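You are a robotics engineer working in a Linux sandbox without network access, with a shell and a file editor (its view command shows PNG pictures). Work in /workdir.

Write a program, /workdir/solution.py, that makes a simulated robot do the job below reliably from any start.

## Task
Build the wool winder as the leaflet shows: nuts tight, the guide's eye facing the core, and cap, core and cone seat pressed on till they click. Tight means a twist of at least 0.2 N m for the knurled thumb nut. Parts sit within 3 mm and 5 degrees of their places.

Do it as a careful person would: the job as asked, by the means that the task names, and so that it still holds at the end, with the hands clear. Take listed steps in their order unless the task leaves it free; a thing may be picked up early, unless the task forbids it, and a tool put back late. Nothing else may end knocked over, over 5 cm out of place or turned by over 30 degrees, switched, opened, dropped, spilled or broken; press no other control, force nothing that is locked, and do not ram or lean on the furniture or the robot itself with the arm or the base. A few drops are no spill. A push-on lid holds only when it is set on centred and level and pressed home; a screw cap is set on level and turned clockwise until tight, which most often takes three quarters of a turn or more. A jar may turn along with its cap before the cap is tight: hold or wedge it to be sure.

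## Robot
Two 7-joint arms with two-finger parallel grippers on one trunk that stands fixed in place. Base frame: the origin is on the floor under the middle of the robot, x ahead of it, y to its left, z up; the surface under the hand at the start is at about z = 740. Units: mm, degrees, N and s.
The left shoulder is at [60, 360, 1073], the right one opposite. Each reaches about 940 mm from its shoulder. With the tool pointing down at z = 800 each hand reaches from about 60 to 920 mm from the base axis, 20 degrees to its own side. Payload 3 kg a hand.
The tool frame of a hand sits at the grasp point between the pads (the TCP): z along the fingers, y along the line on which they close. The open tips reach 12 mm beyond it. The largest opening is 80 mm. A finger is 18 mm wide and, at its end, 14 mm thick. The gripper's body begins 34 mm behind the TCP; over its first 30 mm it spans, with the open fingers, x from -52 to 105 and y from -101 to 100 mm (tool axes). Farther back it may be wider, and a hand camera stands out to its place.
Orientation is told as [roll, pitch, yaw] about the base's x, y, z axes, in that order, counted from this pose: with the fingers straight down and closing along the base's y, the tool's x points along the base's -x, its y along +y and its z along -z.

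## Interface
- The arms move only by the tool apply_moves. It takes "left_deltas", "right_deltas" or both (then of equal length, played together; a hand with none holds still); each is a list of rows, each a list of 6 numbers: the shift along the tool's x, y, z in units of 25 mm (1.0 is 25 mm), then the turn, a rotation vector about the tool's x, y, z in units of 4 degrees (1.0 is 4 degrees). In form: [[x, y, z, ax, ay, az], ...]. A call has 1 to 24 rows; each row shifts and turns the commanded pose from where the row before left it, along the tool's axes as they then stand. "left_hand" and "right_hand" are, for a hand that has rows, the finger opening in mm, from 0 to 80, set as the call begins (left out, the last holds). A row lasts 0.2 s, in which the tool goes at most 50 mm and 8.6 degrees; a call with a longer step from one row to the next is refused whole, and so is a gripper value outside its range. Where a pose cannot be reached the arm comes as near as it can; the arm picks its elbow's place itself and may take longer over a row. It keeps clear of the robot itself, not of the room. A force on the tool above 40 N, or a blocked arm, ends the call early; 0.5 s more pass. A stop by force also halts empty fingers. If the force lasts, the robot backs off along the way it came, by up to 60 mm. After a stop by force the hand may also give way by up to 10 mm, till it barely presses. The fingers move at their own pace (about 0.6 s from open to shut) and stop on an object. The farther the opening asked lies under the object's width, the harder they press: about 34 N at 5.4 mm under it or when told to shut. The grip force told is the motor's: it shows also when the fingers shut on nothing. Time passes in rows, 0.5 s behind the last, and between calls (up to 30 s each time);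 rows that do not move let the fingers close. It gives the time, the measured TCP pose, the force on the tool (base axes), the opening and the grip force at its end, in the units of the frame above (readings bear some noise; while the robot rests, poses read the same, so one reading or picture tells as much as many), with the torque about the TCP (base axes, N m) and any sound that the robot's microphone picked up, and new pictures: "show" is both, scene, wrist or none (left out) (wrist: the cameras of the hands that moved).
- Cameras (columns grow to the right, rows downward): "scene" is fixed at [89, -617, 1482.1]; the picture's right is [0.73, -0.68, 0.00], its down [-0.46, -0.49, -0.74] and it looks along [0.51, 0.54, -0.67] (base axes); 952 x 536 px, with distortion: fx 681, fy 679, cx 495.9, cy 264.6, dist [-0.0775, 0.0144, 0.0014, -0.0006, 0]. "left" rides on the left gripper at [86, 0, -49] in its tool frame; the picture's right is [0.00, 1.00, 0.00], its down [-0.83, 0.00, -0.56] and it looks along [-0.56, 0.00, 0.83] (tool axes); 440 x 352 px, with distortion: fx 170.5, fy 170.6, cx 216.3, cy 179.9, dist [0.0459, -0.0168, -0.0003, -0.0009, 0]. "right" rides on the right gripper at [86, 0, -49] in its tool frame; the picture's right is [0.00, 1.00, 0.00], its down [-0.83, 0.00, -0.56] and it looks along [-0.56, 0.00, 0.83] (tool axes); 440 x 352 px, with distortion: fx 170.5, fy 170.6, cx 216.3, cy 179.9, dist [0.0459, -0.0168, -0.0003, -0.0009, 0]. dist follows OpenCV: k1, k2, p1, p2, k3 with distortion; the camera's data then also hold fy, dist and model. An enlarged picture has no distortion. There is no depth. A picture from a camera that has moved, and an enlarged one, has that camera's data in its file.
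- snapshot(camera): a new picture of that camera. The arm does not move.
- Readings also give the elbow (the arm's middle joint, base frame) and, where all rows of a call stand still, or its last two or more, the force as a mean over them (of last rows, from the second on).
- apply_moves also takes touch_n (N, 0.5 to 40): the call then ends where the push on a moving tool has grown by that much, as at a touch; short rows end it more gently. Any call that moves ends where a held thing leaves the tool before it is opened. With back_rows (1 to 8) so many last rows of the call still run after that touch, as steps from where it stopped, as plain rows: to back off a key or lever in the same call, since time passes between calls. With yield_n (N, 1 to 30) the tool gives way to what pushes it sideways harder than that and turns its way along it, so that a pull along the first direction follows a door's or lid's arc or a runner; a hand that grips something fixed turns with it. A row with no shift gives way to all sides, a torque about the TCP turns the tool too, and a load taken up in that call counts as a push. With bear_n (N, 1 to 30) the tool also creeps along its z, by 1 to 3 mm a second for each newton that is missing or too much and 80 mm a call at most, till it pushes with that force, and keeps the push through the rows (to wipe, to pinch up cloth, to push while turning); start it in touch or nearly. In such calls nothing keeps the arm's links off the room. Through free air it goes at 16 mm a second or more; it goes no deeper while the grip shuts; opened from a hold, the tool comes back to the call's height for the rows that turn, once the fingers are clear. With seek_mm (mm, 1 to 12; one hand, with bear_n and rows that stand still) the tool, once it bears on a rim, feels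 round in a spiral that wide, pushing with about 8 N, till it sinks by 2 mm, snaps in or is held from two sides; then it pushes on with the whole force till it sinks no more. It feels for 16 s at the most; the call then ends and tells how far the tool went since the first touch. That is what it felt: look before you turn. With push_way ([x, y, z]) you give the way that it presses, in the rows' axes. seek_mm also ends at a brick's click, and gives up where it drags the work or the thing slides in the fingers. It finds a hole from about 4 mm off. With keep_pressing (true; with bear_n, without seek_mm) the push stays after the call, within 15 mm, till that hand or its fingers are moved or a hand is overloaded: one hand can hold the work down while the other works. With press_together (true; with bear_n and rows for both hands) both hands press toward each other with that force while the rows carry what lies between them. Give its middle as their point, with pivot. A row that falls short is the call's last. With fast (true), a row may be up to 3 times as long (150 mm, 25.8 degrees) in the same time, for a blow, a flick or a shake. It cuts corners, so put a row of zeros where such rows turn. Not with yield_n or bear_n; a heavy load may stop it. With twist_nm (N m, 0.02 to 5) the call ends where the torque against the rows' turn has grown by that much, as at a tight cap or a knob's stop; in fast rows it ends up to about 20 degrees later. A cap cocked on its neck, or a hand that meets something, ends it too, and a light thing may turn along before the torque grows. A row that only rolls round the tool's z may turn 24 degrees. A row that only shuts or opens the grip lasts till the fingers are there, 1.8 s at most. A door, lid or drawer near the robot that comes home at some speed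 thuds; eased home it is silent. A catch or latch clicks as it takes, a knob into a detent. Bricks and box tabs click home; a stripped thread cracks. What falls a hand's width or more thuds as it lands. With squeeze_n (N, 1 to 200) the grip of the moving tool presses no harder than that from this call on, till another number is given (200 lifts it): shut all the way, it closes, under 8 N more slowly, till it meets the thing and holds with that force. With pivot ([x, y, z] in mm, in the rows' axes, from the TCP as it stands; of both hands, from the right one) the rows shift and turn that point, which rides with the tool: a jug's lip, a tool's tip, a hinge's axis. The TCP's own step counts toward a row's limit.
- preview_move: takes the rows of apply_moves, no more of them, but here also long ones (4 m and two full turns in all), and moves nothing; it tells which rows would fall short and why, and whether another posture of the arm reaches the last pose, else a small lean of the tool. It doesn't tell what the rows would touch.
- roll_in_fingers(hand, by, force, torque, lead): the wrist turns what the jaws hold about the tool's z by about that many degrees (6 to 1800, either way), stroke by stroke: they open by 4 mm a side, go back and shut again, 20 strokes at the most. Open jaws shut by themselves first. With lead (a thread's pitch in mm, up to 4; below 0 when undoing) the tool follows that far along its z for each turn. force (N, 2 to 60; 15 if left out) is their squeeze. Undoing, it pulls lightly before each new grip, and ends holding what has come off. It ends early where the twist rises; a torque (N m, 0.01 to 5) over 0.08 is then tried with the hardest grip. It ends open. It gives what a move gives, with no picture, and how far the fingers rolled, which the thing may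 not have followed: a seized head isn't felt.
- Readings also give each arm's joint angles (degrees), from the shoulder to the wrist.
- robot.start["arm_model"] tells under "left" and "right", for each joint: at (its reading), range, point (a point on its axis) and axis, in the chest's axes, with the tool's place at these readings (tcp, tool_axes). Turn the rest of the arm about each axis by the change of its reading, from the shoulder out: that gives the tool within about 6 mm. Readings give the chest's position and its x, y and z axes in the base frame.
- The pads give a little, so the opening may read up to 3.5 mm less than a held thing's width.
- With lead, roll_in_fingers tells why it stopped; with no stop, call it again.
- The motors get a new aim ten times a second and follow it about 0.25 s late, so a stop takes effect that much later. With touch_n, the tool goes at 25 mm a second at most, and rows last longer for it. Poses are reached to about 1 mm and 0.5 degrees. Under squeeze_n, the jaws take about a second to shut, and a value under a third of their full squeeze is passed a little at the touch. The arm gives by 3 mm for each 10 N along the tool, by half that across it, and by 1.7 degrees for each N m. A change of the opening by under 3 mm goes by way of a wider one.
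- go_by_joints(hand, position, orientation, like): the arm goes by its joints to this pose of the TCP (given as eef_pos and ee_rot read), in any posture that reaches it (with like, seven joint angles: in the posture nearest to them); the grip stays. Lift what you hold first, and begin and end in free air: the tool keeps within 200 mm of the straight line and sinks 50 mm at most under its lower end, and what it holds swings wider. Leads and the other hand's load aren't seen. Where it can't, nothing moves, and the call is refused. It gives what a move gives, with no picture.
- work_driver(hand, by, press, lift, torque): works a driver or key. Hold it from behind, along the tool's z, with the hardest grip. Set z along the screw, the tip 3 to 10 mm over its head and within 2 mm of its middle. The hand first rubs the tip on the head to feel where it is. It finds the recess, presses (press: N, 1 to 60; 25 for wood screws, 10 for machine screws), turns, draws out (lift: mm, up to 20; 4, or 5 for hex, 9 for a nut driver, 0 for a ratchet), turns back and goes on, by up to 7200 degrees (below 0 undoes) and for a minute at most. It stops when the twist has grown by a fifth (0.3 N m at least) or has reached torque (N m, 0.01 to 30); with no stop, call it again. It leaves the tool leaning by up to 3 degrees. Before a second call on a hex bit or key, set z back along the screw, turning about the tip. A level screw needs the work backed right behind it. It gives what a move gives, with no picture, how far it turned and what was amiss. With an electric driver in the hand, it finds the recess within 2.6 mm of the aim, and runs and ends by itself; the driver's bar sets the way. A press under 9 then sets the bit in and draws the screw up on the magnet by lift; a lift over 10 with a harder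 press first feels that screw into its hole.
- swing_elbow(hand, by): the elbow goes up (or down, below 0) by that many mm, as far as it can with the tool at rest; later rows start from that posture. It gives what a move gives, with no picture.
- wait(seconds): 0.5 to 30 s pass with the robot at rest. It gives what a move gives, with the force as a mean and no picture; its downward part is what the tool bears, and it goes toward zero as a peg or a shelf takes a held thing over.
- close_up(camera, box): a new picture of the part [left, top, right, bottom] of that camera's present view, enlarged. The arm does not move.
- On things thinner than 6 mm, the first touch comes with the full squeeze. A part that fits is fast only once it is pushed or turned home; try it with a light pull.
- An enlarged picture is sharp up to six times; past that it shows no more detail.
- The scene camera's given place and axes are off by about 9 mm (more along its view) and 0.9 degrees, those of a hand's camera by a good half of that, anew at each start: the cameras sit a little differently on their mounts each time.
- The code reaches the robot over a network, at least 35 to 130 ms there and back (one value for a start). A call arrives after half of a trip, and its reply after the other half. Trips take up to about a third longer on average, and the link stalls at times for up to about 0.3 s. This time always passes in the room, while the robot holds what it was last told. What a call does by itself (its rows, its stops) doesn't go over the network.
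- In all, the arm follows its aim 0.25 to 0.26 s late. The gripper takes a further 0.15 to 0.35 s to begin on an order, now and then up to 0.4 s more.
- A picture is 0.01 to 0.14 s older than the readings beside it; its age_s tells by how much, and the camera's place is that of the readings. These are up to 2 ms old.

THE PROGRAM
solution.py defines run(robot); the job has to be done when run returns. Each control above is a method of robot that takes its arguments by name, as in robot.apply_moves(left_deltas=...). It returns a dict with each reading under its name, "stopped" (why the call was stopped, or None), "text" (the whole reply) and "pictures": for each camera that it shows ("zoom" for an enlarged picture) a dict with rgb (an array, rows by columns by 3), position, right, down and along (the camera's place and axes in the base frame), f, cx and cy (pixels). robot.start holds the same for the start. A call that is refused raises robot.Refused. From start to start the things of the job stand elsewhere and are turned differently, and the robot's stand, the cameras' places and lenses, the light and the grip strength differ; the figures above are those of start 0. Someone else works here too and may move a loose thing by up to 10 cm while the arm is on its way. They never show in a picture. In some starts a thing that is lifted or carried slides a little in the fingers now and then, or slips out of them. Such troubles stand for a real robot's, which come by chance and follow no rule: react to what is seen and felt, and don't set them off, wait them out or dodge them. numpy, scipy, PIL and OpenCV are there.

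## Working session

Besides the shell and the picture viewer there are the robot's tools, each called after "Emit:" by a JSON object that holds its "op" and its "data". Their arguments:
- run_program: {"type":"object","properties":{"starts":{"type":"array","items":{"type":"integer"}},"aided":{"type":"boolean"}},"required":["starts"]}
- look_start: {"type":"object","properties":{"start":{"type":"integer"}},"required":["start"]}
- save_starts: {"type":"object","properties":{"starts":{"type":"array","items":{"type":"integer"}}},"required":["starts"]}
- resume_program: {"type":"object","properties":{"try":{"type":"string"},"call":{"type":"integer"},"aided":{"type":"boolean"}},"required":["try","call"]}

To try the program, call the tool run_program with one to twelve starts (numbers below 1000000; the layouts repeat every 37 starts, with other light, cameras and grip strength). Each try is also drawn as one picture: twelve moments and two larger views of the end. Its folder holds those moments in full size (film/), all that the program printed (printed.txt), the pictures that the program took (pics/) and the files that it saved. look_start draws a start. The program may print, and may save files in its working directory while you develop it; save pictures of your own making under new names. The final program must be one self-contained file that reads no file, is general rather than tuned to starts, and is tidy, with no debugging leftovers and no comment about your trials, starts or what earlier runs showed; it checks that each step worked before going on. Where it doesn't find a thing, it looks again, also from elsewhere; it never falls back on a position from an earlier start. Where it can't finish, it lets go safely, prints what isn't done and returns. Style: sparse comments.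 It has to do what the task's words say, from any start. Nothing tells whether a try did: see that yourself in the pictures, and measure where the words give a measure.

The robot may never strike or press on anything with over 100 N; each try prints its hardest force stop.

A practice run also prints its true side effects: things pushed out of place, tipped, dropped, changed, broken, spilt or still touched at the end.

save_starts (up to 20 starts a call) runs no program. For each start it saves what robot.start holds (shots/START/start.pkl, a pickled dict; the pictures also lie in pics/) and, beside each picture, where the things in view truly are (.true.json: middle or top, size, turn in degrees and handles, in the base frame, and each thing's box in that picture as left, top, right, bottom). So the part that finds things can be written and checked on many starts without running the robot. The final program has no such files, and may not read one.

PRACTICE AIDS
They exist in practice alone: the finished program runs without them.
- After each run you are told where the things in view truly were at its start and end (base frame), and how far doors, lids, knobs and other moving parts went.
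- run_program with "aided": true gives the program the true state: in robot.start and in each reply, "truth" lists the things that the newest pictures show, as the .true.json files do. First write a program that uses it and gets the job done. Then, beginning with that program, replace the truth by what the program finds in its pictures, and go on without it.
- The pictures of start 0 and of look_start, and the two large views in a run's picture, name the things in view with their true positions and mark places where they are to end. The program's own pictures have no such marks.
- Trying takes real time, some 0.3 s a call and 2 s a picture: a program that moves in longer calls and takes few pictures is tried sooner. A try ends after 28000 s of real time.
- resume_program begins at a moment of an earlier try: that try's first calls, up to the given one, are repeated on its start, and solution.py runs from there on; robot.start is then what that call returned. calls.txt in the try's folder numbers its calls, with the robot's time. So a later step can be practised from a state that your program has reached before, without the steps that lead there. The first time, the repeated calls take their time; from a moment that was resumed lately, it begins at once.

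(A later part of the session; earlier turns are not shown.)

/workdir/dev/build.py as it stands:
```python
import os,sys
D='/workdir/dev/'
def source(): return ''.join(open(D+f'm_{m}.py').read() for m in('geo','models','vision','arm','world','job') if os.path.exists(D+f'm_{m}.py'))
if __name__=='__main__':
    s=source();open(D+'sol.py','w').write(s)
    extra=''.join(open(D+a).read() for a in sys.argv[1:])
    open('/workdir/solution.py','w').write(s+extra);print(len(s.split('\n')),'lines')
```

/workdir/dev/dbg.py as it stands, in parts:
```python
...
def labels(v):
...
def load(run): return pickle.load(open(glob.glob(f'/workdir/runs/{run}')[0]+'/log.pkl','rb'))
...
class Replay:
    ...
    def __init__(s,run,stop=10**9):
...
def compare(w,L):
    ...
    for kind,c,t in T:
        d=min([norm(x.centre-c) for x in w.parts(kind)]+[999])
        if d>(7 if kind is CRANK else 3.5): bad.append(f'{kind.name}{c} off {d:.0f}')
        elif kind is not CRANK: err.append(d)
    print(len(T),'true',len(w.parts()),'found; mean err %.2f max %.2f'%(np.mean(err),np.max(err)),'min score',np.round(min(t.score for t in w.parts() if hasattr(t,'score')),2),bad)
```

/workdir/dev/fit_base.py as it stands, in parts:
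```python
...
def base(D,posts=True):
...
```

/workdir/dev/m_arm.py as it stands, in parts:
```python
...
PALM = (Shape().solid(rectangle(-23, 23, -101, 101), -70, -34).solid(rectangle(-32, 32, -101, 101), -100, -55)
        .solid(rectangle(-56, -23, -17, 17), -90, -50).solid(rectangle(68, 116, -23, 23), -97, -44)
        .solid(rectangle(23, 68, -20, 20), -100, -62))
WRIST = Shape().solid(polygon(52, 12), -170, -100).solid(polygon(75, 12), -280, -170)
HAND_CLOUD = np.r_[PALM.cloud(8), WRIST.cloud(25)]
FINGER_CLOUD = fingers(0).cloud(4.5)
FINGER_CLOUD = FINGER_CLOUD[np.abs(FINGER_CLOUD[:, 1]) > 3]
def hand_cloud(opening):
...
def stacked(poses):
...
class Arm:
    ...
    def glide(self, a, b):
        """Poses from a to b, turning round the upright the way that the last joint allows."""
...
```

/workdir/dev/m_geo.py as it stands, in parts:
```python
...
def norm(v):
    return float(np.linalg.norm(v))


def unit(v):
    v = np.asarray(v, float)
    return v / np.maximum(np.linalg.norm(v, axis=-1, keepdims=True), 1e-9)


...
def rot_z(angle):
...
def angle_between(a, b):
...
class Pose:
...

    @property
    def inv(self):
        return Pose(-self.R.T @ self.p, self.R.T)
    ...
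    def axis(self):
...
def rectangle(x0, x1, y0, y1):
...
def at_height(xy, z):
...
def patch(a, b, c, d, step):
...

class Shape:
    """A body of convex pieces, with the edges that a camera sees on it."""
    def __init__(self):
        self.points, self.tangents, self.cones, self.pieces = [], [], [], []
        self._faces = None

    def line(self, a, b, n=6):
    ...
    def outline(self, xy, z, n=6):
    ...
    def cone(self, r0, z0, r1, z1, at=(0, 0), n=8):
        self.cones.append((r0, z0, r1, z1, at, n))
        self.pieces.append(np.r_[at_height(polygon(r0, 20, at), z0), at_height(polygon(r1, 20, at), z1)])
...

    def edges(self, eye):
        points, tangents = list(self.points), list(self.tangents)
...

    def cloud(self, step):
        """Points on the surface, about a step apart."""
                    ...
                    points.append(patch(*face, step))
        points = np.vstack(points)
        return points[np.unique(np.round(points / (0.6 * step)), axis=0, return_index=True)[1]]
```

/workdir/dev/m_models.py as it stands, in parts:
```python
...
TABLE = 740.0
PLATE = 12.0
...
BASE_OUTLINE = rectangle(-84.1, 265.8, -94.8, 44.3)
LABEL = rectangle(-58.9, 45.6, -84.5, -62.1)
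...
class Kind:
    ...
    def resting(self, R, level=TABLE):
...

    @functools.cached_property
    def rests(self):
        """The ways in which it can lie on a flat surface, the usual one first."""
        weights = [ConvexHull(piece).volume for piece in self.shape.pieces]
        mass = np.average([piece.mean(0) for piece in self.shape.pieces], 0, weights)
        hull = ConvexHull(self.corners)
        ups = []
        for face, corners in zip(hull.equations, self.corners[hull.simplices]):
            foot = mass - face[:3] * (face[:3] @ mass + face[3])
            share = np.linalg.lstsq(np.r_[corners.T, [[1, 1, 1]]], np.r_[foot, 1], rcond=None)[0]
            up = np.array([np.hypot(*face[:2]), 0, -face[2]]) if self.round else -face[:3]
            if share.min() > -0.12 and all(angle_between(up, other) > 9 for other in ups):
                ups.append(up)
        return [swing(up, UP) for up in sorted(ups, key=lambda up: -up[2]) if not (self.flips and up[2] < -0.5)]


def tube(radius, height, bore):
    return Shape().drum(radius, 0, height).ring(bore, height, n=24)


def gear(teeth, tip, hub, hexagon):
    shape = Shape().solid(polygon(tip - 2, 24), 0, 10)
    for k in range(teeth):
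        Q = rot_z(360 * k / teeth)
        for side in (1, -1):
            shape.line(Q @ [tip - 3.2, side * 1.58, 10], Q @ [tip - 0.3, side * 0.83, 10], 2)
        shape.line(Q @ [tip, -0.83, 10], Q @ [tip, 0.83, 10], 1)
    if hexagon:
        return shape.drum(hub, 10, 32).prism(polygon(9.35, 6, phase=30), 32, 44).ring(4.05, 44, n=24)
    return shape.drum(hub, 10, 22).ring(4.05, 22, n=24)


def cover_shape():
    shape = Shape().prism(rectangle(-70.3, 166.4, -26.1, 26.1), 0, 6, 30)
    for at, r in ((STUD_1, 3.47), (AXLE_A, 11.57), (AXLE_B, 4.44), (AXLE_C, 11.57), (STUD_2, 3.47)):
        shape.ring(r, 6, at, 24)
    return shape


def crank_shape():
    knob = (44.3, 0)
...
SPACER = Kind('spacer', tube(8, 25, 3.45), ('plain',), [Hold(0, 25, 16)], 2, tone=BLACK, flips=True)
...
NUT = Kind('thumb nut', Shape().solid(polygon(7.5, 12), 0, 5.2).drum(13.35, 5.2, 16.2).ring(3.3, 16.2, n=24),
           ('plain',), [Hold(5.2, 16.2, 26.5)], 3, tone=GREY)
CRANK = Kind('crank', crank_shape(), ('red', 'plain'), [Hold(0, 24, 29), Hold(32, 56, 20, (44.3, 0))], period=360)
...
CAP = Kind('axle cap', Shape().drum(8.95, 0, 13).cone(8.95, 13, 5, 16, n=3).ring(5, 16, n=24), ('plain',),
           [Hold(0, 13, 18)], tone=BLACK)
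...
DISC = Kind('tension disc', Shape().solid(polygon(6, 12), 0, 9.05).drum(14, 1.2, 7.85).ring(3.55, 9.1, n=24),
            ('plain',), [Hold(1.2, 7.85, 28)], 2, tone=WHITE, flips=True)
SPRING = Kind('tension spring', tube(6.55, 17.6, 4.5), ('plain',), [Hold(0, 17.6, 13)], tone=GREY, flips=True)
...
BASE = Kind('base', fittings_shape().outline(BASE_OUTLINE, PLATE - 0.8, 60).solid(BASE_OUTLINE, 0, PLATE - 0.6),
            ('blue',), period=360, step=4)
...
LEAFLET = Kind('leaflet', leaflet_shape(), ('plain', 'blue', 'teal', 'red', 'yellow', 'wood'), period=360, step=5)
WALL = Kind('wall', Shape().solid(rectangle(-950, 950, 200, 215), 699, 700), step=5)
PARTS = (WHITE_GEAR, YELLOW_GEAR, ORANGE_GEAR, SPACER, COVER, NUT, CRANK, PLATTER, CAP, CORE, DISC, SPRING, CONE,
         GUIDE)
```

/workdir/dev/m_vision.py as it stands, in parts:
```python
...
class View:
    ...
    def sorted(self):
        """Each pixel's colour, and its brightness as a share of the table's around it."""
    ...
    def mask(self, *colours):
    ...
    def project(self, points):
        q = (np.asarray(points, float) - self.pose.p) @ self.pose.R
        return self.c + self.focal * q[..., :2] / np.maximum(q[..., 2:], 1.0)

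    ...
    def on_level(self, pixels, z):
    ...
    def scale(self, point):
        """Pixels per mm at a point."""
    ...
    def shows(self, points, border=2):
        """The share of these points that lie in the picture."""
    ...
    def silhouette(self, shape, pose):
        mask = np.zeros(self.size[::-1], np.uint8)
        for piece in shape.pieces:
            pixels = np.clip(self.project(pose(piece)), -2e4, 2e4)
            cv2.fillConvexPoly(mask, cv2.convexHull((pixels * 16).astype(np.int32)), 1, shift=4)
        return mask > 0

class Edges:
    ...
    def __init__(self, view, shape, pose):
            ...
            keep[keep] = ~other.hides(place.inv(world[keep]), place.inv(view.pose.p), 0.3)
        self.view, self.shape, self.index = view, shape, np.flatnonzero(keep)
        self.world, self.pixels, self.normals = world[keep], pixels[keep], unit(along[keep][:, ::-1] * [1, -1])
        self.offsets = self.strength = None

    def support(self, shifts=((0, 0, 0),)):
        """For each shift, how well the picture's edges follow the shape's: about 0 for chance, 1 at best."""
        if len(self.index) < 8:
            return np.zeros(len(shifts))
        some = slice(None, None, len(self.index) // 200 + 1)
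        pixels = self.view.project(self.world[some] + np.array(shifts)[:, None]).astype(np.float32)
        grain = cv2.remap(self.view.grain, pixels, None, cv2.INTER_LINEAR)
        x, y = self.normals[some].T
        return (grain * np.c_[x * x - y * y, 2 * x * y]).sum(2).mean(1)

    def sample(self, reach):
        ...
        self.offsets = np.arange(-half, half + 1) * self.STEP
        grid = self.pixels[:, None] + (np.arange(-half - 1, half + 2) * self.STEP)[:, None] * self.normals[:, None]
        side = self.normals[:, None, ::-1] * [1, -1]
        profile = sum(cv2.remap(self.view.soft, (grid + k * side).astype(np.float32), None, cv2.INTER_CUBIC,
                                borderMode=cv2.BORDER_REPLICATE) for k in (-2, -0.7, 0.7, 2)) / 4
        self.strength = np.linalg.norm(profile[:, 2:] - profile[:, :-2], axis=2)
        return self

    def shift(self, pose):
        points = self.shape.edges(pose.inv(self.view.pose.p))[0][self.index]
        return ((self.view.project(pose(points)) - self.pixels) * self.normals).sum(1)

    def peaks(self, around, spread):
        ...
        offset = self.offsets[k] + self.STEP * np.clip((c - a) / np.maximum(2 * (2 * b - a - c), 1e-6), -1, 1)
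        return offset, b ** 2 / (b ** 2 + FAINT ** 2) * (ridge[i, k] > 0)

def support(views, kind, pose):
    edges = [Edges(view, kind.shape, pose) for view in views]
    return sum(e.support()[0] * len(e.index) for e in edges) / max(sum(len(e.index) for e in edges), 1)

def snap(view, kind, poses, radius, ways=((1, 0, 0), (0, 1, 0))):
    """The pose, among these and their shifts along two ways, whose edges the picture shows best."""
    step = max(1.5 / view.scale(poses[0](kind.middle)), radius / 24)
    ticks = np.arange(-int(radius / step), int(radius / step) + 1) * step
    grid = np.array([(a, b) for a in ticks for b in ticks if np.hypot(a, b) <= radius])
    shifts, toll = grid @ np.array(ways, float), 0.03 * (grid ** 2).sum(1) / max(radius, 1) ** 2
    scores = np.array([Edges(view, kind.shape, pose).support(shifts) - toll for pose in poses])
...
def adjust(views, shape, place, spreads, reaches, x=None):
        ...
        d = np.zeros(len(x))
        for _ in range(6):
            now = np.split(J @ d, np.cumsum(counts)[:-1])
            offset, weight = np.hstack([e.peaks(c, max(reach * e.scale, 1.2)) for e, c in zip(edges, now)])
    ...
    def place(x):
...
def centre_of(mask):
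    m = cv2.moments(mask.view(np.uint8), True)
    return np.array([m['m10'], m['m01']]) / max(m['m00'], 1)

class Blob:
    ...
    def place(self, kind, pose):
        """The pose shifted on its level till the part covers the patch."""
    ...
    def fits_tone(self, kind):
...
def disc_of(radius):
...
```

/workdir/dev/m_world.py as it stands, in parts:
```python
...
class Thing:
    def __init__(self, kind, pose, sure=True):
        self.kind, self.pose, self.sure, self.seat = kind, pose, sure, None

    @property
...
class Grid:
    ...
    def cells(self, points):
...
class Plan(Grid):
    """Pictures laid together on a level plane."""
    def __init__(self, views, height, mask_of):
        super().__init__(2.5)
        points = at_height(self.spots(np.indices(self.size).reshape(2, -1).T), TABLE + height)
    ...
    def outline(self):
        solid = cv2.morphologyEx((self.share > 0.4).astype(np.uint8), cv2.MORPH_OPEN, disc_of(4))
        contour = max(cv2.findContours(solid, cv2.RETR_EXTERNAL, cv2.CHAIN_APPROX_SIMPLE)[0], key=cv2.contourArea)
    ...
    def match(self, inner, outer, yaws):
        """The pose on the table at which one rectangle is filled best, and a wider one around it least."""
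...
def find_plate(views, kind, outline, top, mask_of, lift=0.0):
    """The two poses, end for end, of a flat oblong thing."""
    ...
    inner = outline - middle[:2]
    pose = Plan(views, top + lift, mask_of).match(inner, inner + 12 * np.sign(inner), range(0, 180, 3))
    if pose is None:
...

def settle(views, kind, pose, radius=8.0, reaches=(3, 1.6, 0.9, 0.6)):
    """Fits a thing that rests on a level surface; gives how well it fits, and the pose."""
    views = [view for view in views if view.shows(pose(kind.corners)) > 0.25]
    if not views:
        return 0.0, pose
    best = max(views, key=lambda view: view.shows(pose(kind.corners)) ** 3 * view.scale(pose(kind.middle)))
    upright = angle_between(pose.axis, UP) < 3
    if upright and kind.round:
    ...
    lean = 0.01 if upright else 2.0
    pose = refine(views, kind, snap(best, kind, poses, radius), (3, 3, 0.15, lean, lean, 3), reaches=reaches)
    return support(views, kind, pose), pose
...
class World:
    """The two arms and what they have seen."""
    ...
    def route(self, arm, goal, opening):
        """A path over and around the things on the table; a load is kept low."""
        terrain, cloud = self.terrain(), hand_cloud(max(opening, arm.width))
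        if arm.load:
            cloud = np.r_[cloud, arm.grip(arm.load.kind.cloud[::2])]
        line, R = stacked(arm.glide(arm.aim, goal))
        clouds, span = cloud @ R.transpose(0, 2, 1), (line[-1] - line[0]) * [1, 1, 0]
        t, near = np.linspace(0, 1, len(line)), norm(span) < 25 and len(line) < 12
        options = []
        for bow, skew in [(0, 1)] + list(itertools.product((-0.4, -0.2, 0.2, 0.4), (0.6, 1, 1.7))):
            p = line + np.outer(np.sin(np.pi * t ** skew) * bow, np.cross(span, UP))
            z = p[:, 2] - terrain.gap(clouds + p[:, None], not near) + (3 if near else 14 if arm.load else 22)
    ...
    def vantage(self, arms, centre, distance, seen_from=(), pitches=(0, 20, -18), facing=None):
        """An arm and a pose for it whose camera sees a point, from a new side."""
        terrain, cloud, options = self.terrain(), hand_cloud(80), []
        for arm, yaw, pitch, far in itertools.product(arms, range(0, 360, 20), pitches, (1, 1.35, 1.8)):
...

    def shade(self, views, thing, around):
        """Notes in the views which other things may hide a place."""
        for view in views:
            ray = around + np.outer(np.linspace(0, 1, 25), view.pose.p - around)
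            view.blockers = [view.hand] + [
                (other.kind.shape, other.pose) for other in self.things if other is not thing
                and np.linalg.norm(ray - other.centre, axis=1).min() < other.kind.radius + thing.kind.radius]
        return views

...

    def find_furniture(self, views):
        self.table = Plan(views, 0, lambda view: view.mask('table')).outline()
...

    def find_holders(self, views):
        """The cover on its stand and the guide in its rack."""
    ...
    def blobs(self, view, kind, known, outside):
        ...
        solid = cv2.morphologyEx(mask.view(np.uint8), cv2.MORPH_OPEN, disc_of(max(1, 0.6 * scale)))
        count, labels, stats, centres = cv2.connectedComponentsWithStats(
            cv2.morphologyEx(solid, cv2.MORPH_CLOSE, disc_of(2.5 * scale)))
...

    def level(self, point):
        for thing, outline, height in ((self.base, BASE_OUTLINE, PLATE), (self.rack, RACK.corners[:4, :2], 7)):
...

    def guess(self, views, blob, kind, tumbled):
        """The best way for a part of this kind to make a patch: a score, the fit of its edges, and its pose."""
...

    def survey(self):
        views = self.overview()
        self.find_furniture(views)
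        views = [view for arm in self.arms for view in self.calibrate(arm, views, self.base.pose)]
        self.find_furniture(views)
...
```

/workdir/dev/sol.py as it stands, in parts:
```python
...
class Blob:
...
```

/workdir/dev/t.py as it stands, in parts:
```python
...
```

View /tmp/a.png

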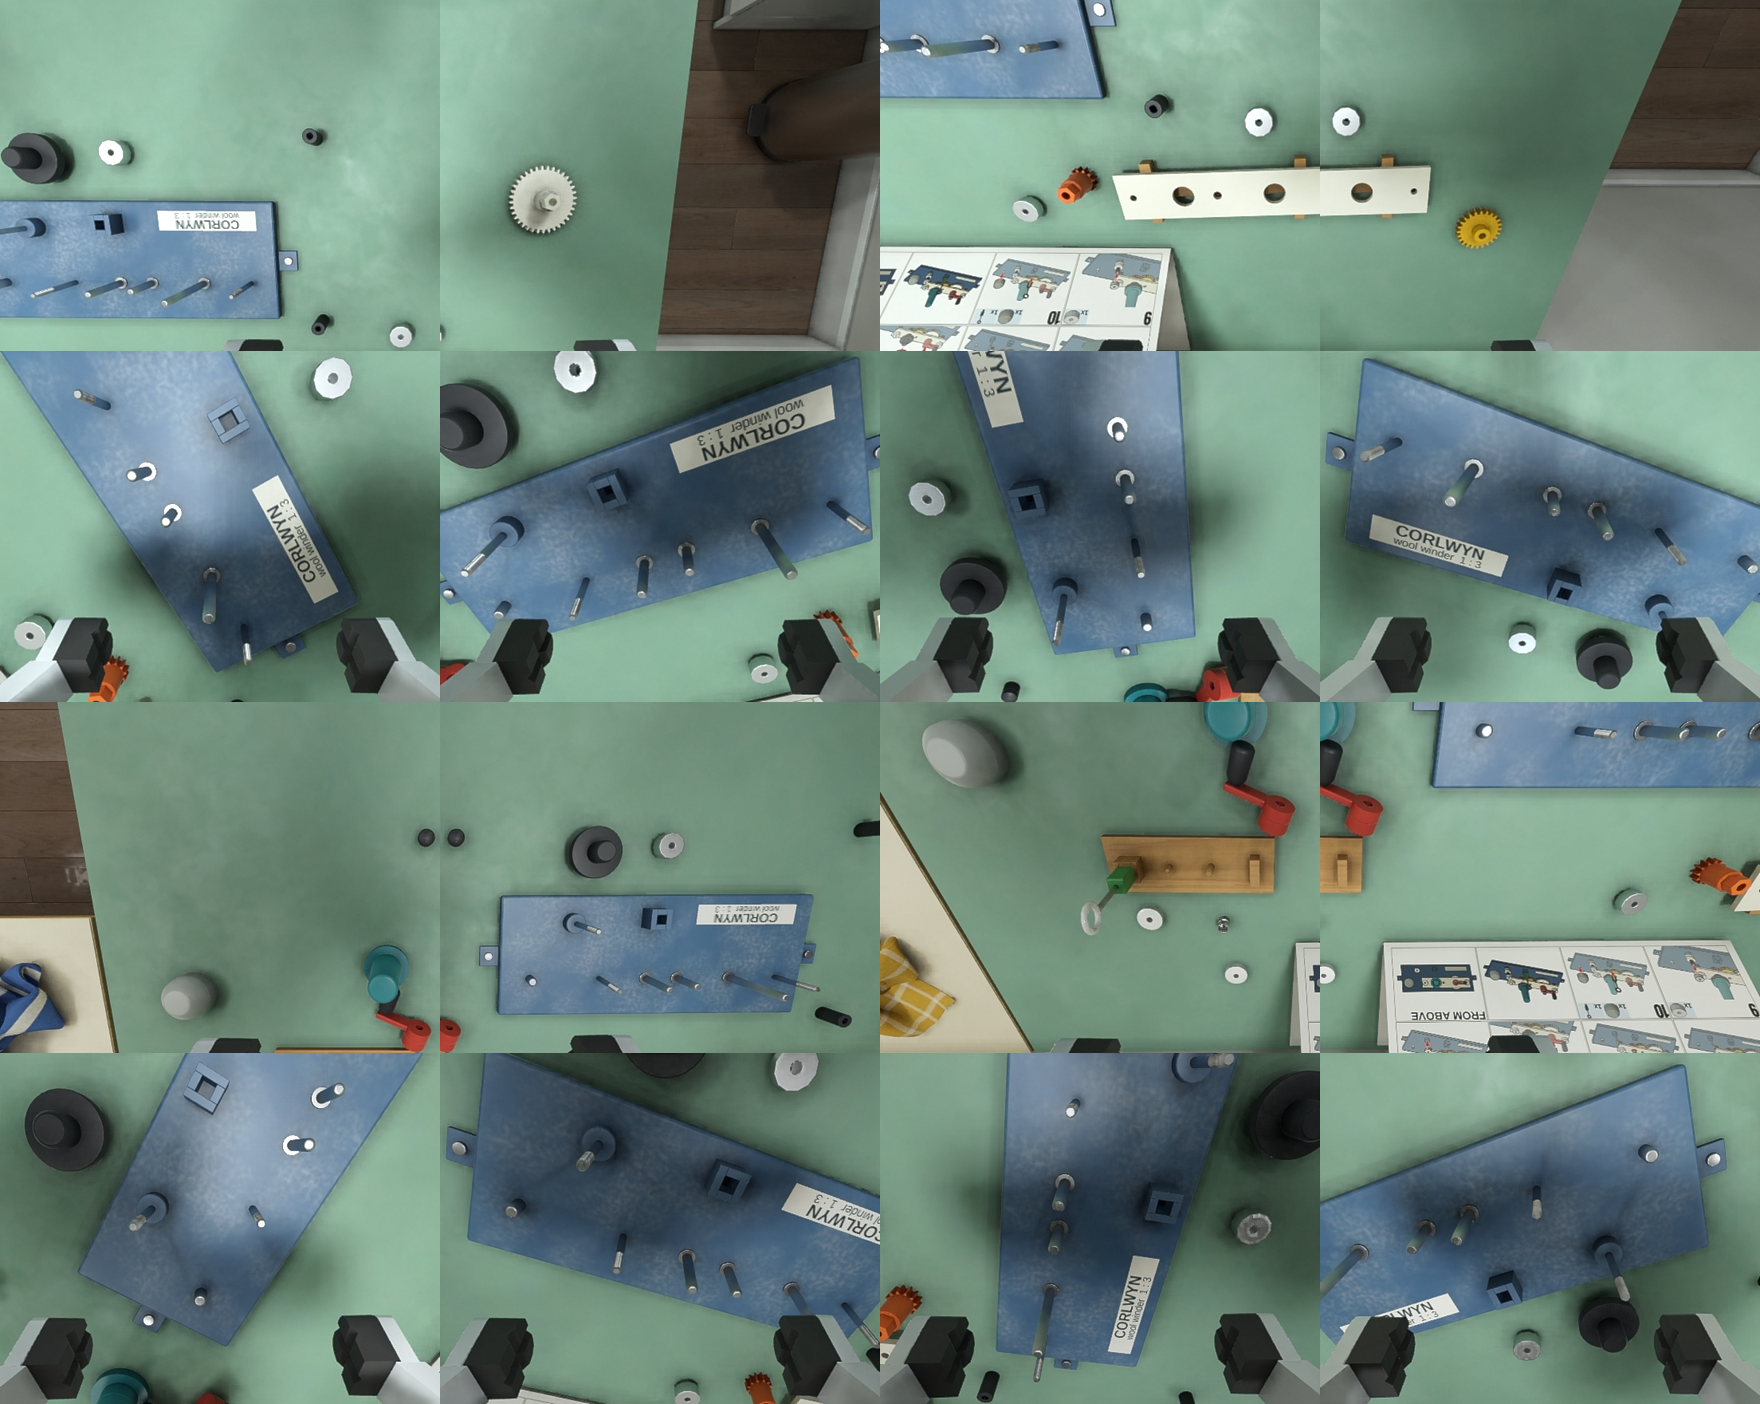

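```bash
cd /workdir/dev; python - <<'E'
s=open('m_geo.py').read()
a=s.index("    def edges(self, eye):");b=s.index("    def cloud(self, step):")
s=s[:a]+'''    @functools.cached_property
    def fixed_edges(self):
        return np.vstack(self.points), np.vstack(self.tangents)

    def edges(self, eye):
        """Points on the edges and on the outlines seen from the eye, and their tangents."""
        if not self.cones:
            return self.fixed_edges
        r0, z0, r1, z1, x, y, share = np.array(self.cones).T
        reach = r0 + (r1 - r0) * (eye[2] - z0) / (z1 - z0)
        spread = np.arccos(np.clip(reach / np.maximum(np.hypot(eye[0] - x, eye[1] - y), 1e-6), -1, 1))
        a = np.arctan2(eye[1] - y, eye[0] - x) + spread * np.resize([1, -1], len(x))
        low = np.stack([x + r0 * np.cos(a), y + r0 * np.sin(a), z0], 1)
        along = np.stack([(r1 - r0) * np.cos(a), (r1 - r0) * np.sin(a), z1 - z0], 1)
        tangents = unit(along) * (np.sin(spread) > 1e-3)[:, None]
        return np.r_[self.fixed_edges[0], low + share[:, None] * along], np.r_[self.fixed_edges[1], tangents]

    @functools.cached_property
    def faces(self):
        """The planes of all pieces, and where each piece's planes begin."""
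        planes = [np.unique(ConvexHull(piece).equations.round(3), axis=0) for piece in self.pieces]
        return np.vstack(planes).astype(np.float32), np.cumsum([0] + [len(p) for p in planes])

    @functools.cached_property
    def balls(self):
        centres = np.array([piece.mean(0) for piece in self.pieces])
        return centres, np.array([np.linalg.norm(p - c, axis=1).max() for p, c in zip(self.pieces, centres)])

    @property
    def corners(self):
        return np.vstack(self.pieces)

    def hides(self, points, eye, slack=0.25):
        hidden = np.zeros(len(points), bool)
        if not len(points) or not self.pieces:
            return hidden
        (planes, starts), (centres, radii) = self.faces, self.balls
        sight = points - eye
        toward = unit(sight) @ (centres - eye).T
        crossed = (toward ** 2 > ((centres - eye) ** 2).sum(1) - radii ** 2).any(0)
        far = planes[:, :3] @ eye + planes[:, 3] + slack
        scaled, sight = (planes[:, :3] / -far[:, None]).astype(np.float32), sight.T.astype(np.float32)
        for i in np.flatnonzero(crossed):
            w, front = scaled[starts[i]:starts[i + 1]] @ sight, far[starts[i]:starts[i + 1]] > 0
            hidden |= w[front].min(0, initial=1e9) > w[~front].max(0, initial=1)
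        return hidden

    def distance(self, points):
        """A lower bound of each point's distance from the body."""
        planes, starts = self.faces
        d = planes[:, :3] @ points.T.astype(np.float32) + planes[:, 3:]
        return np.min([d[a:b].max(0) for a, b in zip(starts, starts[1:])], 0)

'''+s[b:]
s=s.replace("        self._faces = None\n","")
s=s.replace("self.cones.append((r0, z0, r1, z1, at, n))","self.cones += [(r0, z0, r1, z1, *at, (k // 2 + 0.5) / n) for k in range(2 * n)]")
s=s.replace("""    return float(np.linalg.norm(v))""","""    return float(np.sqrt(np.dot(v, v)))""")
s=s.replace("""    return v / np.maximum(np.linalg.norm(v, axis=-1, keepdims=True), 1e-9)""","""    return v / np.sqrt((v * v).sum(-1, keepdims=True) + 1e-18)""")
open('m_geo.py','w').write(s)

s=open('m_vision.py').read()
s=s.replace("""        self.view, self.shape, self.index = view, shape, np.flatnonzero(keep)
""","""        self.view, self.points = view, points[keep]
""")
s=s.replace("len(self.index)","len(self.points)").replace("len(e.index)","len(e.points)")
s=s.replace("""        points = self.shape.edges(pose.inv(self.view.pose.p))[0][self.index]
        return ((self.view.project(pose(points))""","""        return ((self.view.project(pose(self.points))""")
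s=s.replace("""        self.strength = np.linalg.norm(profile[:, 2:] - profile[:, :-2], axis=2)
""","""        self.strength = s = np.sqrt((profile[:, 2:] - profile[:, :-2]) ** 2 @ np.ones(3, np.float32))
        self.ridge = np.zeros_like(s)
        self.ridge[:, 1:-1] = np.sqrt(s[:, 1:-1]) * ((s[:, 1:-1] >= s[:, :-2]) & (s[:, 1:-1] > s[:, 2:]))
""")
s=s.replace("self.offsets = self.strength = None","self.offsets = self.strength = self.ridge = None")
s=s.replace("""        s = self.strength
        ridge = np.zeros_like(s)
        ridge[:, 1:-1] = s[:, 1:-1] * ((s[:, 1:-1] >= s[:, :-2]) & (s[:, 1:-1] > s[:, 2:]))
        merit = np.sqrt(ridge) * np.exp(-0.5 * ((self.offsets - around[:, None]) / spread) ** 2)
""","""        s = self.strength
        merit = self.ridge * np.exp(-0.5 * ((self.offsets - around[:, None]).astype(np.float32) / spread) ** 2)
""").replace("(ridge[i, k] > 0)","(self.ridge[i, k] > 0)")
s=s.replace("for _ in range(6):\n            now","for _ in range(4):\n            now")
s=s.replace("""        grid = self.pixels[:, None] + (np.arange(-half - 1, half + 2) * self.STEP)[:, None] * self.normals[:, None]
        side = self.normals[:, None, ::-1] * [1, -1]
        profile = sum(cv2.remap(self.view.soft, (grid + k * side).astype(np.float32), None, cv2.INTER_CUBIC,
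                                borderMode=cv2.BORDER_REPLICATE) for k in (-2, -0.7, 0.7, 2)) / 4
""","""        steps = np.arange(-half - 1, half + 2) * self.STEP
        x, y = (np.float32(self.pixels[:, [i]] + steps * self.normals[:, [i]]) for i in (0, 1))
        nx, ny = np.float32(self.normals.T[..., None])
        profile = sum(cv2.remap(self.view.soft, x + k * ny, y - k * nx, cv2.INTER_CUBIC,
                                borderMode=cv2.BORDER_REPLICATE) for k in (-1.6, 0, 1.6)) / 3
""")
s=s.replace("""        return self.c + self.focal * q[..., :2] / np.maximum(q[..., 2:], 1.0)""","""        scale = self.focal / np.maximum(q[..., 2], 1.0)
        return np.stack([q[..., 0] * scale + self.c[0], q[..., 1] * scale + self.c[1]], -1)""")
s=s.replace("""        pixels = self.view.project(self.world[some] + np.array(shifts)[:, None]).astype(np.float32)
        grain = cv2.remap(self.view.grain, pixels, None, cv2.INTER_LINEAR)
        x, y = self.normals[some].T
        return (grain * np.c_[x * x - y * y, 2 * x * y]).sum(2).mean(1)
""","""        view, (nx, ny) = self.view, self.normals[some].T
        points, shifts = np.float32(view.pose.inv(self.world[some])), np.float32(np.array(shifts) @ view.pose.R)
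        x, y, z = (points[:, i] + shifts[:, [i]] for i in range(3))
        x, y = (np.float32(view.focal) * q / z + np.float32(c) for q, c in zip((x, y), view.c))
        grain = cv2.remap(view.grain, x, y, cv2.INTER_LINEAR).reshape(len(shifts), -1)
        return grain @ np.float32(np.c_[nx * nx - ny * ny, 2 * nx * ny]).ravel() / len(points)
""")
s=s.replace("""        for piece in shape.pieces:
            pixels = np.clip(self.project(pose(piece)), -2e4, 2e4)
            cv2.fillConvexPoly(mask, cv2.convexHull((pixels * 16).astype(np.int32)), 1, shift=4)
        return mask > 0""","""        pixels = (np.clip(self.project(pose(shape.corners)), -2e4, 2e4) * 16).astype(np.int32)
        for piece in np.split(pixels, np.cumsum([len(piece) for piece in shape.pieces[:-1]], dtype=int)):
            cv2.fillConvexPoly(mask, cv2.convexHull(piece), 1, shift=4)
        return mask.view(bool)""")
s=s.replace("""    m = cv2.moments(mask.view(np.uint8), True)
    return np.array([m['m10'], m['m01']]) / max(m['m00'], 1)""","""    x, y, w, h = cv2.boundingRect(mask.view(np.uint8))
    m = cv2.moments(mask[y:y + h + 1, x:x + w + 1].astype(np.uint8), True)
    return np.array([m['m10'], m['m01']]) / max(m['m00'], 1) + [x, y]""")
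s=s.replace("""    ticks = np.arange(-int(radius / step), int(radius / step) + 1) * step
    grid = np.array([(a, b) for a in ticks for b in ticks if np.hypot(a, b) <= radius])
""","""    count = int(radius / step)
    grid = (np.indices((2 * count + 1,) * 2).reshape(2, -1).T - count) * step
    grid = grid[np.hypot(*grid.T) <= radius]
""")
open('m_vision.py','w').write(s)

s=open('m_world.py').read()
s=s.replace("super().__init__(2.5)","super().__init__(3.5)").replace("cv2.MORPH_OPEN, disc_of(4))","cv2.MORPH_OPEN, disc_of(3))")
s=s.replace("""    def __init__(self, kind, pose, sure=True):
        self.kind, self.pose, self.sure, self.seat = kind, pose, sure, None
""","""    def __init__(self, kind, pose):
        self.kind, self.pose, self.seat = kind, pose, None
        self.scores = {kind: 0.0}
""")
s=s.replace("""    views = [view for view in views if view.shows(pose(kind.corners)) > 0.25]
    if not views:
        return 0.0, pose
    best = max(views, key=lambda view: view.shows(pose(kind.corners)) ** 3 * view.scale(pose(kind.middle)))
""","""    views = best_views(views, kind, pose)
    if not views:
        return 0.0, pose
""").replace("snap(best, kind, poses, radius)","snap(views[0], kind, poses, radius)")
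s=s.replace('''def settle(''','''def best_views(views, kind, pose, count=4):
    corners, middle = pose(kind.corners[::3]), pose(kind.middle)
    merits = [(view.shows(corners), view.scale(middle), view) for view in views]
    return [view for share, scale, view in sorted(merits, key=lambda m: -m[0] ** 3 * m[1]) if share > 0.25][:count]


def settle(''')
a=s.index("    def guess(self");b=s.index("    def survey(self")
s=s[:a]+'''    def guesses(self, blob, kind, tumbled):
        """The ways for a part of this kind to make a patch, with how well they cover it."""
        level, options = self.level(blob.view.on_level(blob.centre, TABLE + 20)), []
        for R in kind.rests if tumbled or kind is CRANK else kind.rests[:1]:
            yaws = [0] if kind.round and abs(R[2, 2]) > 0.99 else range(0, 360, 24)
            poses = [blob.place(kind, Pose(R=rot_z(yaw)) @ kind.resting(R, level)) for yaw in yaws]
            options.append(max(((blob.overlap(kind, pose), pose) for pose in poses), key=lambda entry: entry[0]))
        options.sort(key=lambda option: -option[0])
        return [(overlap, pose, blob, kind) for overlap, pose in options[:3] if overlap > 0.75 * options[0][0]]

    def sightings(self, views, kinds, tumbled, without=()):
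        """Parts of these kinds that the views may show, the likeliest first."""
        guesses, found = [], []
        for view in views:
            known, outside = self.covered(view, *without)
            for kind in kinds:
                for blob in self.blobs(view, kind, known, outside):
                    guesses += self.guesses(blob, kind, tumbled)
        tried = []
        for overlap, pose, blob, kind in sorted(guesses, key=lambda guess: -guess[0] * guess[2].view.shows(
                guess[1](guess[3].corners))):
            thing = Thing(kind, pose)
            if overlap < 0.25 or any(other.kind is kind and norm(other.centre - thing.centre) < 7
                                     and angle_between(other.pose.axis, pose.axis) < 25 for other in tried):
                continue
            tried.append(Thing(kind, pose))
            near = self.shade(best_views(views, kind, pose), thing, without)
            if near and max(support([view], kind, snap(view, kind, [pose], 5.0)) for view in near[:1]) > 0.2:
                fit, thing.pose = settle(near, kind, pose, 6.0, (1.6, 0.9))
                thing.scores[kind] = (fit + blob.overlap(kind, thing.pose) / 2) * blob.fits_tone(kind)
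                found.append(thing)
        return sorted(found, key=lambda thing: -thing.scores[thing.kind] + 0.05 * (thing.pose.axis[2] < 0.9))

    def identify(self, views, tumbled=True):
        """Adds the missing parts that the views show; look-alikes keep a score for each kind."""
        for coloured in (True, False):
            kinds = [kind for kind in PARTS if (kind.colours[0] != 'plain') == coloured and self.lacks(kind)]
            new = []
            for thing in self.sightings(views, kinds, tumbled) if kinds else ():
                kind, score = thing.kind, thing.scores[thing.kind]
                inner = thing.pose(0.7 * (kind.cloud[::7] - kind.middle) + kind.middle)
                clash = [other for other in self.parts() if norm(other.centre - thing.centre) < 130
                         and other.kind.shape.distance(other.pose.inv(inner)).min() < 0]
                if not clash and score > (0.4 if coloured else 0.55) and self.lacks(kind):
                    new.append(thing)
                    self.things.append(thing)
                for other in clash:
                    if other in new and kind in alikes(other.kind):
                        other.scores.setdefault(kind, score)

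    def lacks(self, kind):
        return sum(len(self.parts(other)) - other.count for other in alikes(kind)) < 0

'''+s[b:]
s=s.replace('''    def shade(self, views, thing, around):
        """Notes in the views which other things may hide a place."""
        for view in views:
            ray = around + np.outer(np.linspace(0, 1, 25), view.pose.p - around)
            view.blockers = [view.hand] + [
                (other.kind.shape, other.pose) for other in self.things if other is not thing
                and np.linalg.norm(ray - other.centre, axis=1).min() < other.kind.radius + thing.kind.radius]
        return views''','''    def shade(self, views, thing, without=()):
        """Notes in the views which other things may hide a thing."""
        others = [other for other in self.things if other.kind.colours and other is not thing and other not in without]
        centres, radii = np.array([other.centre for other in others]), [other.kind.radius for other in others]
        for view in views:
            ray = thing.centre + np.outer(np.linspace(0, 1, 25), view.pose.p - thing.centre)
            near = np.linalg.norm(ray[:, None] - centres, axis=2).min(0) - radii < thing.kind.radius
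            view.blockers = [view.hand] + [(other.kind.shape, other.pose) for other in itertools.compress(others, near)]
        return views''')
a=s.index("    def find_furniture");b=s.index("    def find_holders")
s=s[:a]+'''    def find_base(self, views):
        ends = find_plate(views, BASE, BASE_OUTLINE, PLATE, lambda view: view.mask('blue'))
        blue, label = Plan(views, PLATE, lambda view: view.mask('blue')), patch(*at_height(LABEL, 0)[[0, 1, 3, 2]], 3)
        self.base = Thing(BASE, min(ends, key=lambda pose: blue.share[blue.cells(pose(label))].mean()))

    def find_leaflet(self, views):
        self.table = Plan(views, 0, lambda view: view.mask('table')).outline()
        leaflet = Plan(views, 0, lambda view: ~view.mask('table')).match(
            rectangle(-210, 210, 0, 25), rectangle(-235, 235, -18, 10), np.arange(-111, -68, 3))
        if leaflet is None:
            raise Trouble('the leaflet is not in sight')
        self.things = [self.base, Thing(LEAFLET, leaflet), Thing(WALL, leaflet)]

'''+s[b:]
s=s.replace("""        self.find_furniture(views)
        views = [""","""        self.find_base(views)
        self.find_leaflet(views)
        views = [""").replace("""        self.find_furniture(views)
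""","""        self.find_leaflet(views)
""").replace("range(0, 180, 3))","range(0, 180, 5))")
open('m_world.py','w').write(s)
s=open('m_models.py').read()
s+='''

def alikes(kind):
    return next((group for group in ((NUT, DISC), (SPACER, CAP, SPRING)) if kind in group), (kind,))
'''
open('m_models.py','w').write(s)
s=open('m_geo.py').read()
s=s.replace("    @property\n    def corners","    @functools.cached_property\n    def corners")
open('m_geo.py','w').write(s)
s=open('dbg.py').read()
s=s.replace("min(t.score for t in w.parts() if hasattr(t,'score'))","min(t.scores[t.kind] or 9 for t in w.parts())")
s=s.replace("d=min([norm(x.centre-c) for x in w.parts(kind)]+[999])","x=min(w.parts(),key=lambda x:norm(x.centre-c));d=norm(x.centre-c)\n        if x.kind is not kind: bad.append(f'{kind.name} as {x.kind.name}'+str({k.name[:9]:round(float(v),2) for k,v in x.scores.items()}))")
open('dbg.py','w').write(s)
E
python build.py; export OMP_NUM_THREADS=1 OPENBLAS_NUM_THREADS=1; python t.py | cut -c1-250 | grep -v '^$' | sed 's#/workdir/dev/##' | head -32
```

```text
1239 lines
         2400247 function calls (2396362 primitive calls) in 28.987 seconds
   Ordered by: cumulative time
   List reduced from 469 to 28 due to restriction <28>
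   ncalls  tottime  percall  cumtime  percall filename:lineno(function)
        1    0.000    0.000   28.987   28.987 sol.py:1229(survey)
        1    0.007    0.007   15.247   15.247 sol.py:1209(identify)
        2    0.020    0.010   15.207    7.604 sol.py:1186(sightings)
        2    0.001    0.000    6.790    3.395 sol.py:1089(calibrate)
      649    0.165    0.000    5.357    0.008 sol.py:1156(blobs)
        8    0.002    0.000    4.217    0.527 sol.py:1057(visit)
    15/14    0.008    0.001    4.033    0.288 sol.py:1029(travel)
       82    0.167    0.002    3.960    0.048 sol.py:567(adjust)
       15    0.618    0.041    3.767    0.251 sol.py:1004(route)
      457    0.043    0.000    3.702    0.008 sol.py:1176(guesses)
        3    0.001    0.000    3.675    1.225 sol.py:915(find_plate)
       78    0.003    0.000    3.233    0.041 sol.py:931(settle)
     1770    0.330    0.000    3.023    0.002 sol.py:496(__init__)
        5    0.045    0.009    2.694    0.539 sol.py:901(match)
     2305    0.762    0.000    2.549    0.001 sol.py:878(gap)
      138    2.448    0.018    2.448    0.018 {filter2D}
        8    0.057    0.007    2.373    0.297 sol.py:885(__init__)
23641/19765    0.033    0.000    2.354    0.000 {built-in method builtins.max}
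        1    0.000    0.000    2.250    2.250 sol.py:1130(find_holders)
      457    2.248    0.005    2.248    0.005 {built-in method scipy.ndimage._nd_image.binary_erosion2}
     1885    0.060    0.000    2.143    0.001 sol.py:633(place)
       78    0.002    0.000    2.119    0.027 sol.py:592(refine)
     2454    1.184    0.000    2.039    0.001 sol.py:858(cells)
      457    1.972    0.004    1.972    0.004 {built-in method scipy.ndimage._nd_image.binary_erosion}
    20179    1.402    0.000    1.935    0.000 sol.py:453(project)
```

```bash
cd /workdir/dev; python - <<'E'
s=open('m_world.py').read()
a=s.index("        count, labels, stats, centres");b=s.index("    def level(")
s=s[:a]+'''        solid = cv2.morphologyEx(solid, cv2.MORPH_CLOSE, disc_of(2.5 * scale))
        telling = ~known & ~outside & ~view.mask(*kind.colours[1:])
        for contour in cv2.findContours(solid, cv2.RETR_EXTERNAL, cv2.CHAIN_APPROX_SIMPLE)[0]:
            area = cv2.contourArea(contour) / view.scale(view.on_level(contour[:, 0].mean(0), TABLE + 15)) ** 2
            if 0.12 * kind.areas[0] < area < 1.8 * kind.areas[1]:
                yield Blob(view, cv2.drawContours(np.zeros_like(solid), [contour], 0, 1, -1).view(bool), telling)

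'''+s[b:]
s=s.replace("""        terrain, cloud = self.terrain(), hand_cloud(max(opening, arm.width))
        if arm.load:
            cloud = np.r_[cloud, arm.grip(arm.load.kind.cloud[::2])]
        line, R = stacked(arm.glide(arm.aim, goal))
        clouds, span = cloud @ R.transpose(0, 2, 1), (line[-1] - line[0]) * [1, 1, 0]
        t, near = np.linspace(0, 1, len(line)), norm(span) < 25 and len(line) < 12
        options = []
        for bow, skew in [(0, 1)] + list(itertools.product((-0.4, -0.2, 0.2, 0.4), (0.6, 1, 1.7))):
""","""        terrain, cloud = self.terrain(), hand_cloud(max(opening, arm.width))
        if arm.load:
            cloud = np.r_[cloud, arm.grip(arm.load.kind.cloud)]
        line, R = stacked(arm.glide(arm.aim, goal))
        span = (line[-1] - line[0]) * [1, 1, 0]
        t, near = np.linspace(0, 1, len(line)), norm(span) < 25 and len(line) < 12
        clouds, options = (cloud if near else thinned(cloud, 11)) @ R.transpose(0, 2, 1), []
        for bow, skew in [(0, 1)] + list(itertools.product((-0.4, -0.2, 0.2, 0.4), (0.6, 1, 1.7))) * (norm(span) > 70):
""")
s=s.replace("terrain, cloud, options = self.terrain(), hand_cloud(80), []","terrain, cloud, options = self.terrain(), thinned(hand_cloud(80), 11), []")
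open('m_world.py','w').write(s)
s=open('m_geo.py').read()
s=s.replace("""        points = np.vstack(points)
        return points[np.unique(np.round(points / (0.6 * step)), axis=0, return_index=True)[1]]""","""        return thinned(np.vstack(points), 0.6 * step)""")
s=s.replace('''class Shape:''','''def thinned(points, cell):
    return points[np.unique(np.round(points / cell) @ [1, 1e4, 1e8], return_index=True)[1]]


class Shape:''')
open('m_geo.py','w').write(s)
s=open('m_arm.py').read()
s=s.replace("HAND_CLOUD = np.r_[PALM.cloud(8), WRIST.cloud(25)]","HAND_CLOUD = np.r_[PALM.cloud(8), WRIST.cloud(25)]\nHAND_CLOUD = HAND_CLOUD[np.maximum(PALM.distance(HAND_CLOUD), -HAND_CLOUD[:, 2] - 101) > -1]")
open('m_arm.py','w').write(s)
E
python build.py; cat > t.py <<'E'
from dbg import *
cv2.setNumThreads(1)
for n in sys.argv[1:]:
    r=Replay(n);w=World(r);t=time.time()
    views=w.survey()
    print(n,'%.0fs'%(time.time()-t),[(np.round(a.base.p[:2],1).tolist(),round(a.base.yaw,2)) for a in w.arms],end=' ');compare(w,r.L)
E
export OMP_NUM_THREADS=1 OPENBLAS_NUM_THREADS=1; python t.py 013_start{0,3,7,8} > /tmp/1.txt 2>&1 & python t.py 013_start{12,15,17,18} > /tmp/2.txt 2>&1; wait; cat /tmp/1.txt /tmp/2.txt
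```

```text
1242 lines
013_start0 19s [([621.2, 150.6], -89.99), ([622.3, 151.3], -90.01)] 16 true 18 found; mean err 0.94 max 1.42 min score 0.83 ["tension spring as platter{'platter': 1.03}", 'tension spring[ 845. -305.  749.] off 70', "thumb nut as tension disc{'tension d': 1.17, 'thumb nut': 1.02}", 'thumb nut[579. 310. 748.] off 4']
013_start3 21s [([621.5, 251.2], -89.98), ([622.4, 250.9], -90.01)] 16 true 16 found; mean err 0.90 max 2.68 min score 0.63 ["yellow gear as spacer{'spacer': 1.17, 'tension s': 0.88, 'axle cap': 0.65}", 'yellow gear[546. 447. 751.] off 68', 'crank[613. -21. 773.] off 10', "tension disc as axle cap{'axle cap': 1.06, 'spacer': 0.74, 'tension s': 0.65}", 'tension disc[ 545. -100.  744.] off 74']
013_start7 21s [([622.4, 50.0], -90.09), ([621.5, 50.4], -89.97)] 16 true 18 found; mean err 1.07 max 1.78 min score 0.7 ['crank[ 666. -290.  757.] off 25', "axle cap as spacer{'spacer': 1.11, 'axle cap': 1.08, 'tension s': 0.94}", 'axle cap[ 465. -265.  748.] off 5', "thumb nut as tension disc{'tension d': 1.25, 'thumb nut': 0.58}", 'thumb nut[686. 279. 748.] off 4']
013_start8 21s [([672.6, 150.8], -89.88), ([671.6, 151.0], -89.98)] 16 true 16 found; mean err 1.09 max 2.50 min score 0.57 ["crank as thumb nut{'thumb nut': 0.57}", 'crank[ 702. -197.  753.] off 31', "tension disc as axle cap{'axle cap': 1.07, 'spacer': 0.56, 'tension s': 0.5}", 'tension disc[833. -80. 744.] off 77', "tension spring as thumb nut{'thumb nut': 0.57}", 'tension spring[ 561. -169.  749.] off 113']
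013_start12 22s [([621.9, 150.3], -90.0), ([621.5, 151.8], -89.89)] 16 true 18 found; mean err 0.80 max 1.28 min score 0.77 ['tension spring[ 711. -207.  757.] off 9']
013_start15 17s [([672.3, 100.0], -89.93), ([671.5, 101.0], -89.89)] 16 true 17 found; mean err 0.91 max 2.01 min score 0.74 ["orange gear as white gear{'white gea': 1.13}", 'orange gear[508. 273. 762.] off 120']
013_start17 18s [([621.1, 51.0], -89.93), ([622.1, 52.0], -90.01)] 16 true 17 found; mean err 1.10 max 1.97 min score 0.7 ["spacer as thumb nut{'thumb nut': 1.09, 'tension d': 0.78}", 'spacer[764.  89. 752.] off 61']
013_start18 22s [([622.9, 50.7], -90.03), ([621.8, 50.6], -89.84)] 16 true 18 found; mean err 1.23 max 2.30 min score 0.83 ["tension disc as thumb nut{'thumb nut': 1.03, 'tension d': 0.67}", 'tension disc[ 787. -192.  744.] off 6', "tension spring as tension disc{'tension d': 1.31, 'thumb nut': 0.52}", 'tension spring[ 733. -148.  749.] off 50']
```

```bash
cd /workdir/dev; cat > prep.py <<'E'
from dbg import *
cv2.setNumThreads(1)
def prepared(n):
    "world after calibration, before identify; mounts cached"
    import os
    r=Replay(n);w=World(r);f=f'/tmp/cal_{n}.pkl'
    if os.path.exists(f):
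        views,w.table,poses,cams=pickle.load(open(f,'rb'))
        for a,c in zip(w.arms,cams):a.camera=c
        K={k.name:k for k in PARTS+(BASE,LEAFLET,WALL,RACK,STAND)}
        w.things=[Thing(K[k],p) for k,p in poses];w.base=w.things[0];w.rack=w.parts(RACK)[0]
    else:
        w.identify=lambda *a,**k:None
        views=w.survey();del w.identify
        for v in views:
            v.blockers=[v.hand];v.__dict__.pop('sorted',None);v.__dict__.pop('grain',None)
        pickle.dump((views,w.table,[(t.kind.name,t.pose) for t in w.things],[a.camera for a in w.arms]),open(f,'wb'))
    return r,w,views
def crops(w,views,c,n=3,half=38):
    out=[]
    for v in sorted([v for v in views if v.shows(np.array([c],float),8)],key=lambda v:-v.scale(c))[:n]:
        p=v.project(c);h=int(half*v.scale(c));k,o=w.covered(v);lab=labels(v);lab[k]=lab[k]//2+np.uint8([60,0,60]);lab[o]=128
        for im in (v.rgb[...,::-1],lab): out.append(cv2.resize(cv2.getRectSubPix(np.ascontiguousarray(im),(2*h,2*h),tuple(p.astype(float))),(200,200),interpolation=cv2.INTER_CUBIC))
    return out+[np.zeros((200,200,3),np.uint8)]*(2*n-len(out))
E
cat > t2.py <<'E'
from prep import *
ims=[]
for n,cs in (('0',[(845,-305,749)]),('3',[(546,447,751),(545,-100,744)]),('8',[(702,-197,753),(833,-80,744),(561,-169,749)]),('12',[(711,-207,757)]),('15',[(508,273,762)]),('17',[(764,89,752)]),('18',[(733,-148,749)])):
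    r,w,views=prepared('013_start'+n)
    for c in cs: ims+=crops(w,views,np.array(c,float),2)
mont(ims,8,'/tmp/a.png')
E
export OMP_NUM_THREADS=1 OPENBLAS_NUM_THREADS=1; python t2.py
```

```text
(no output)
```

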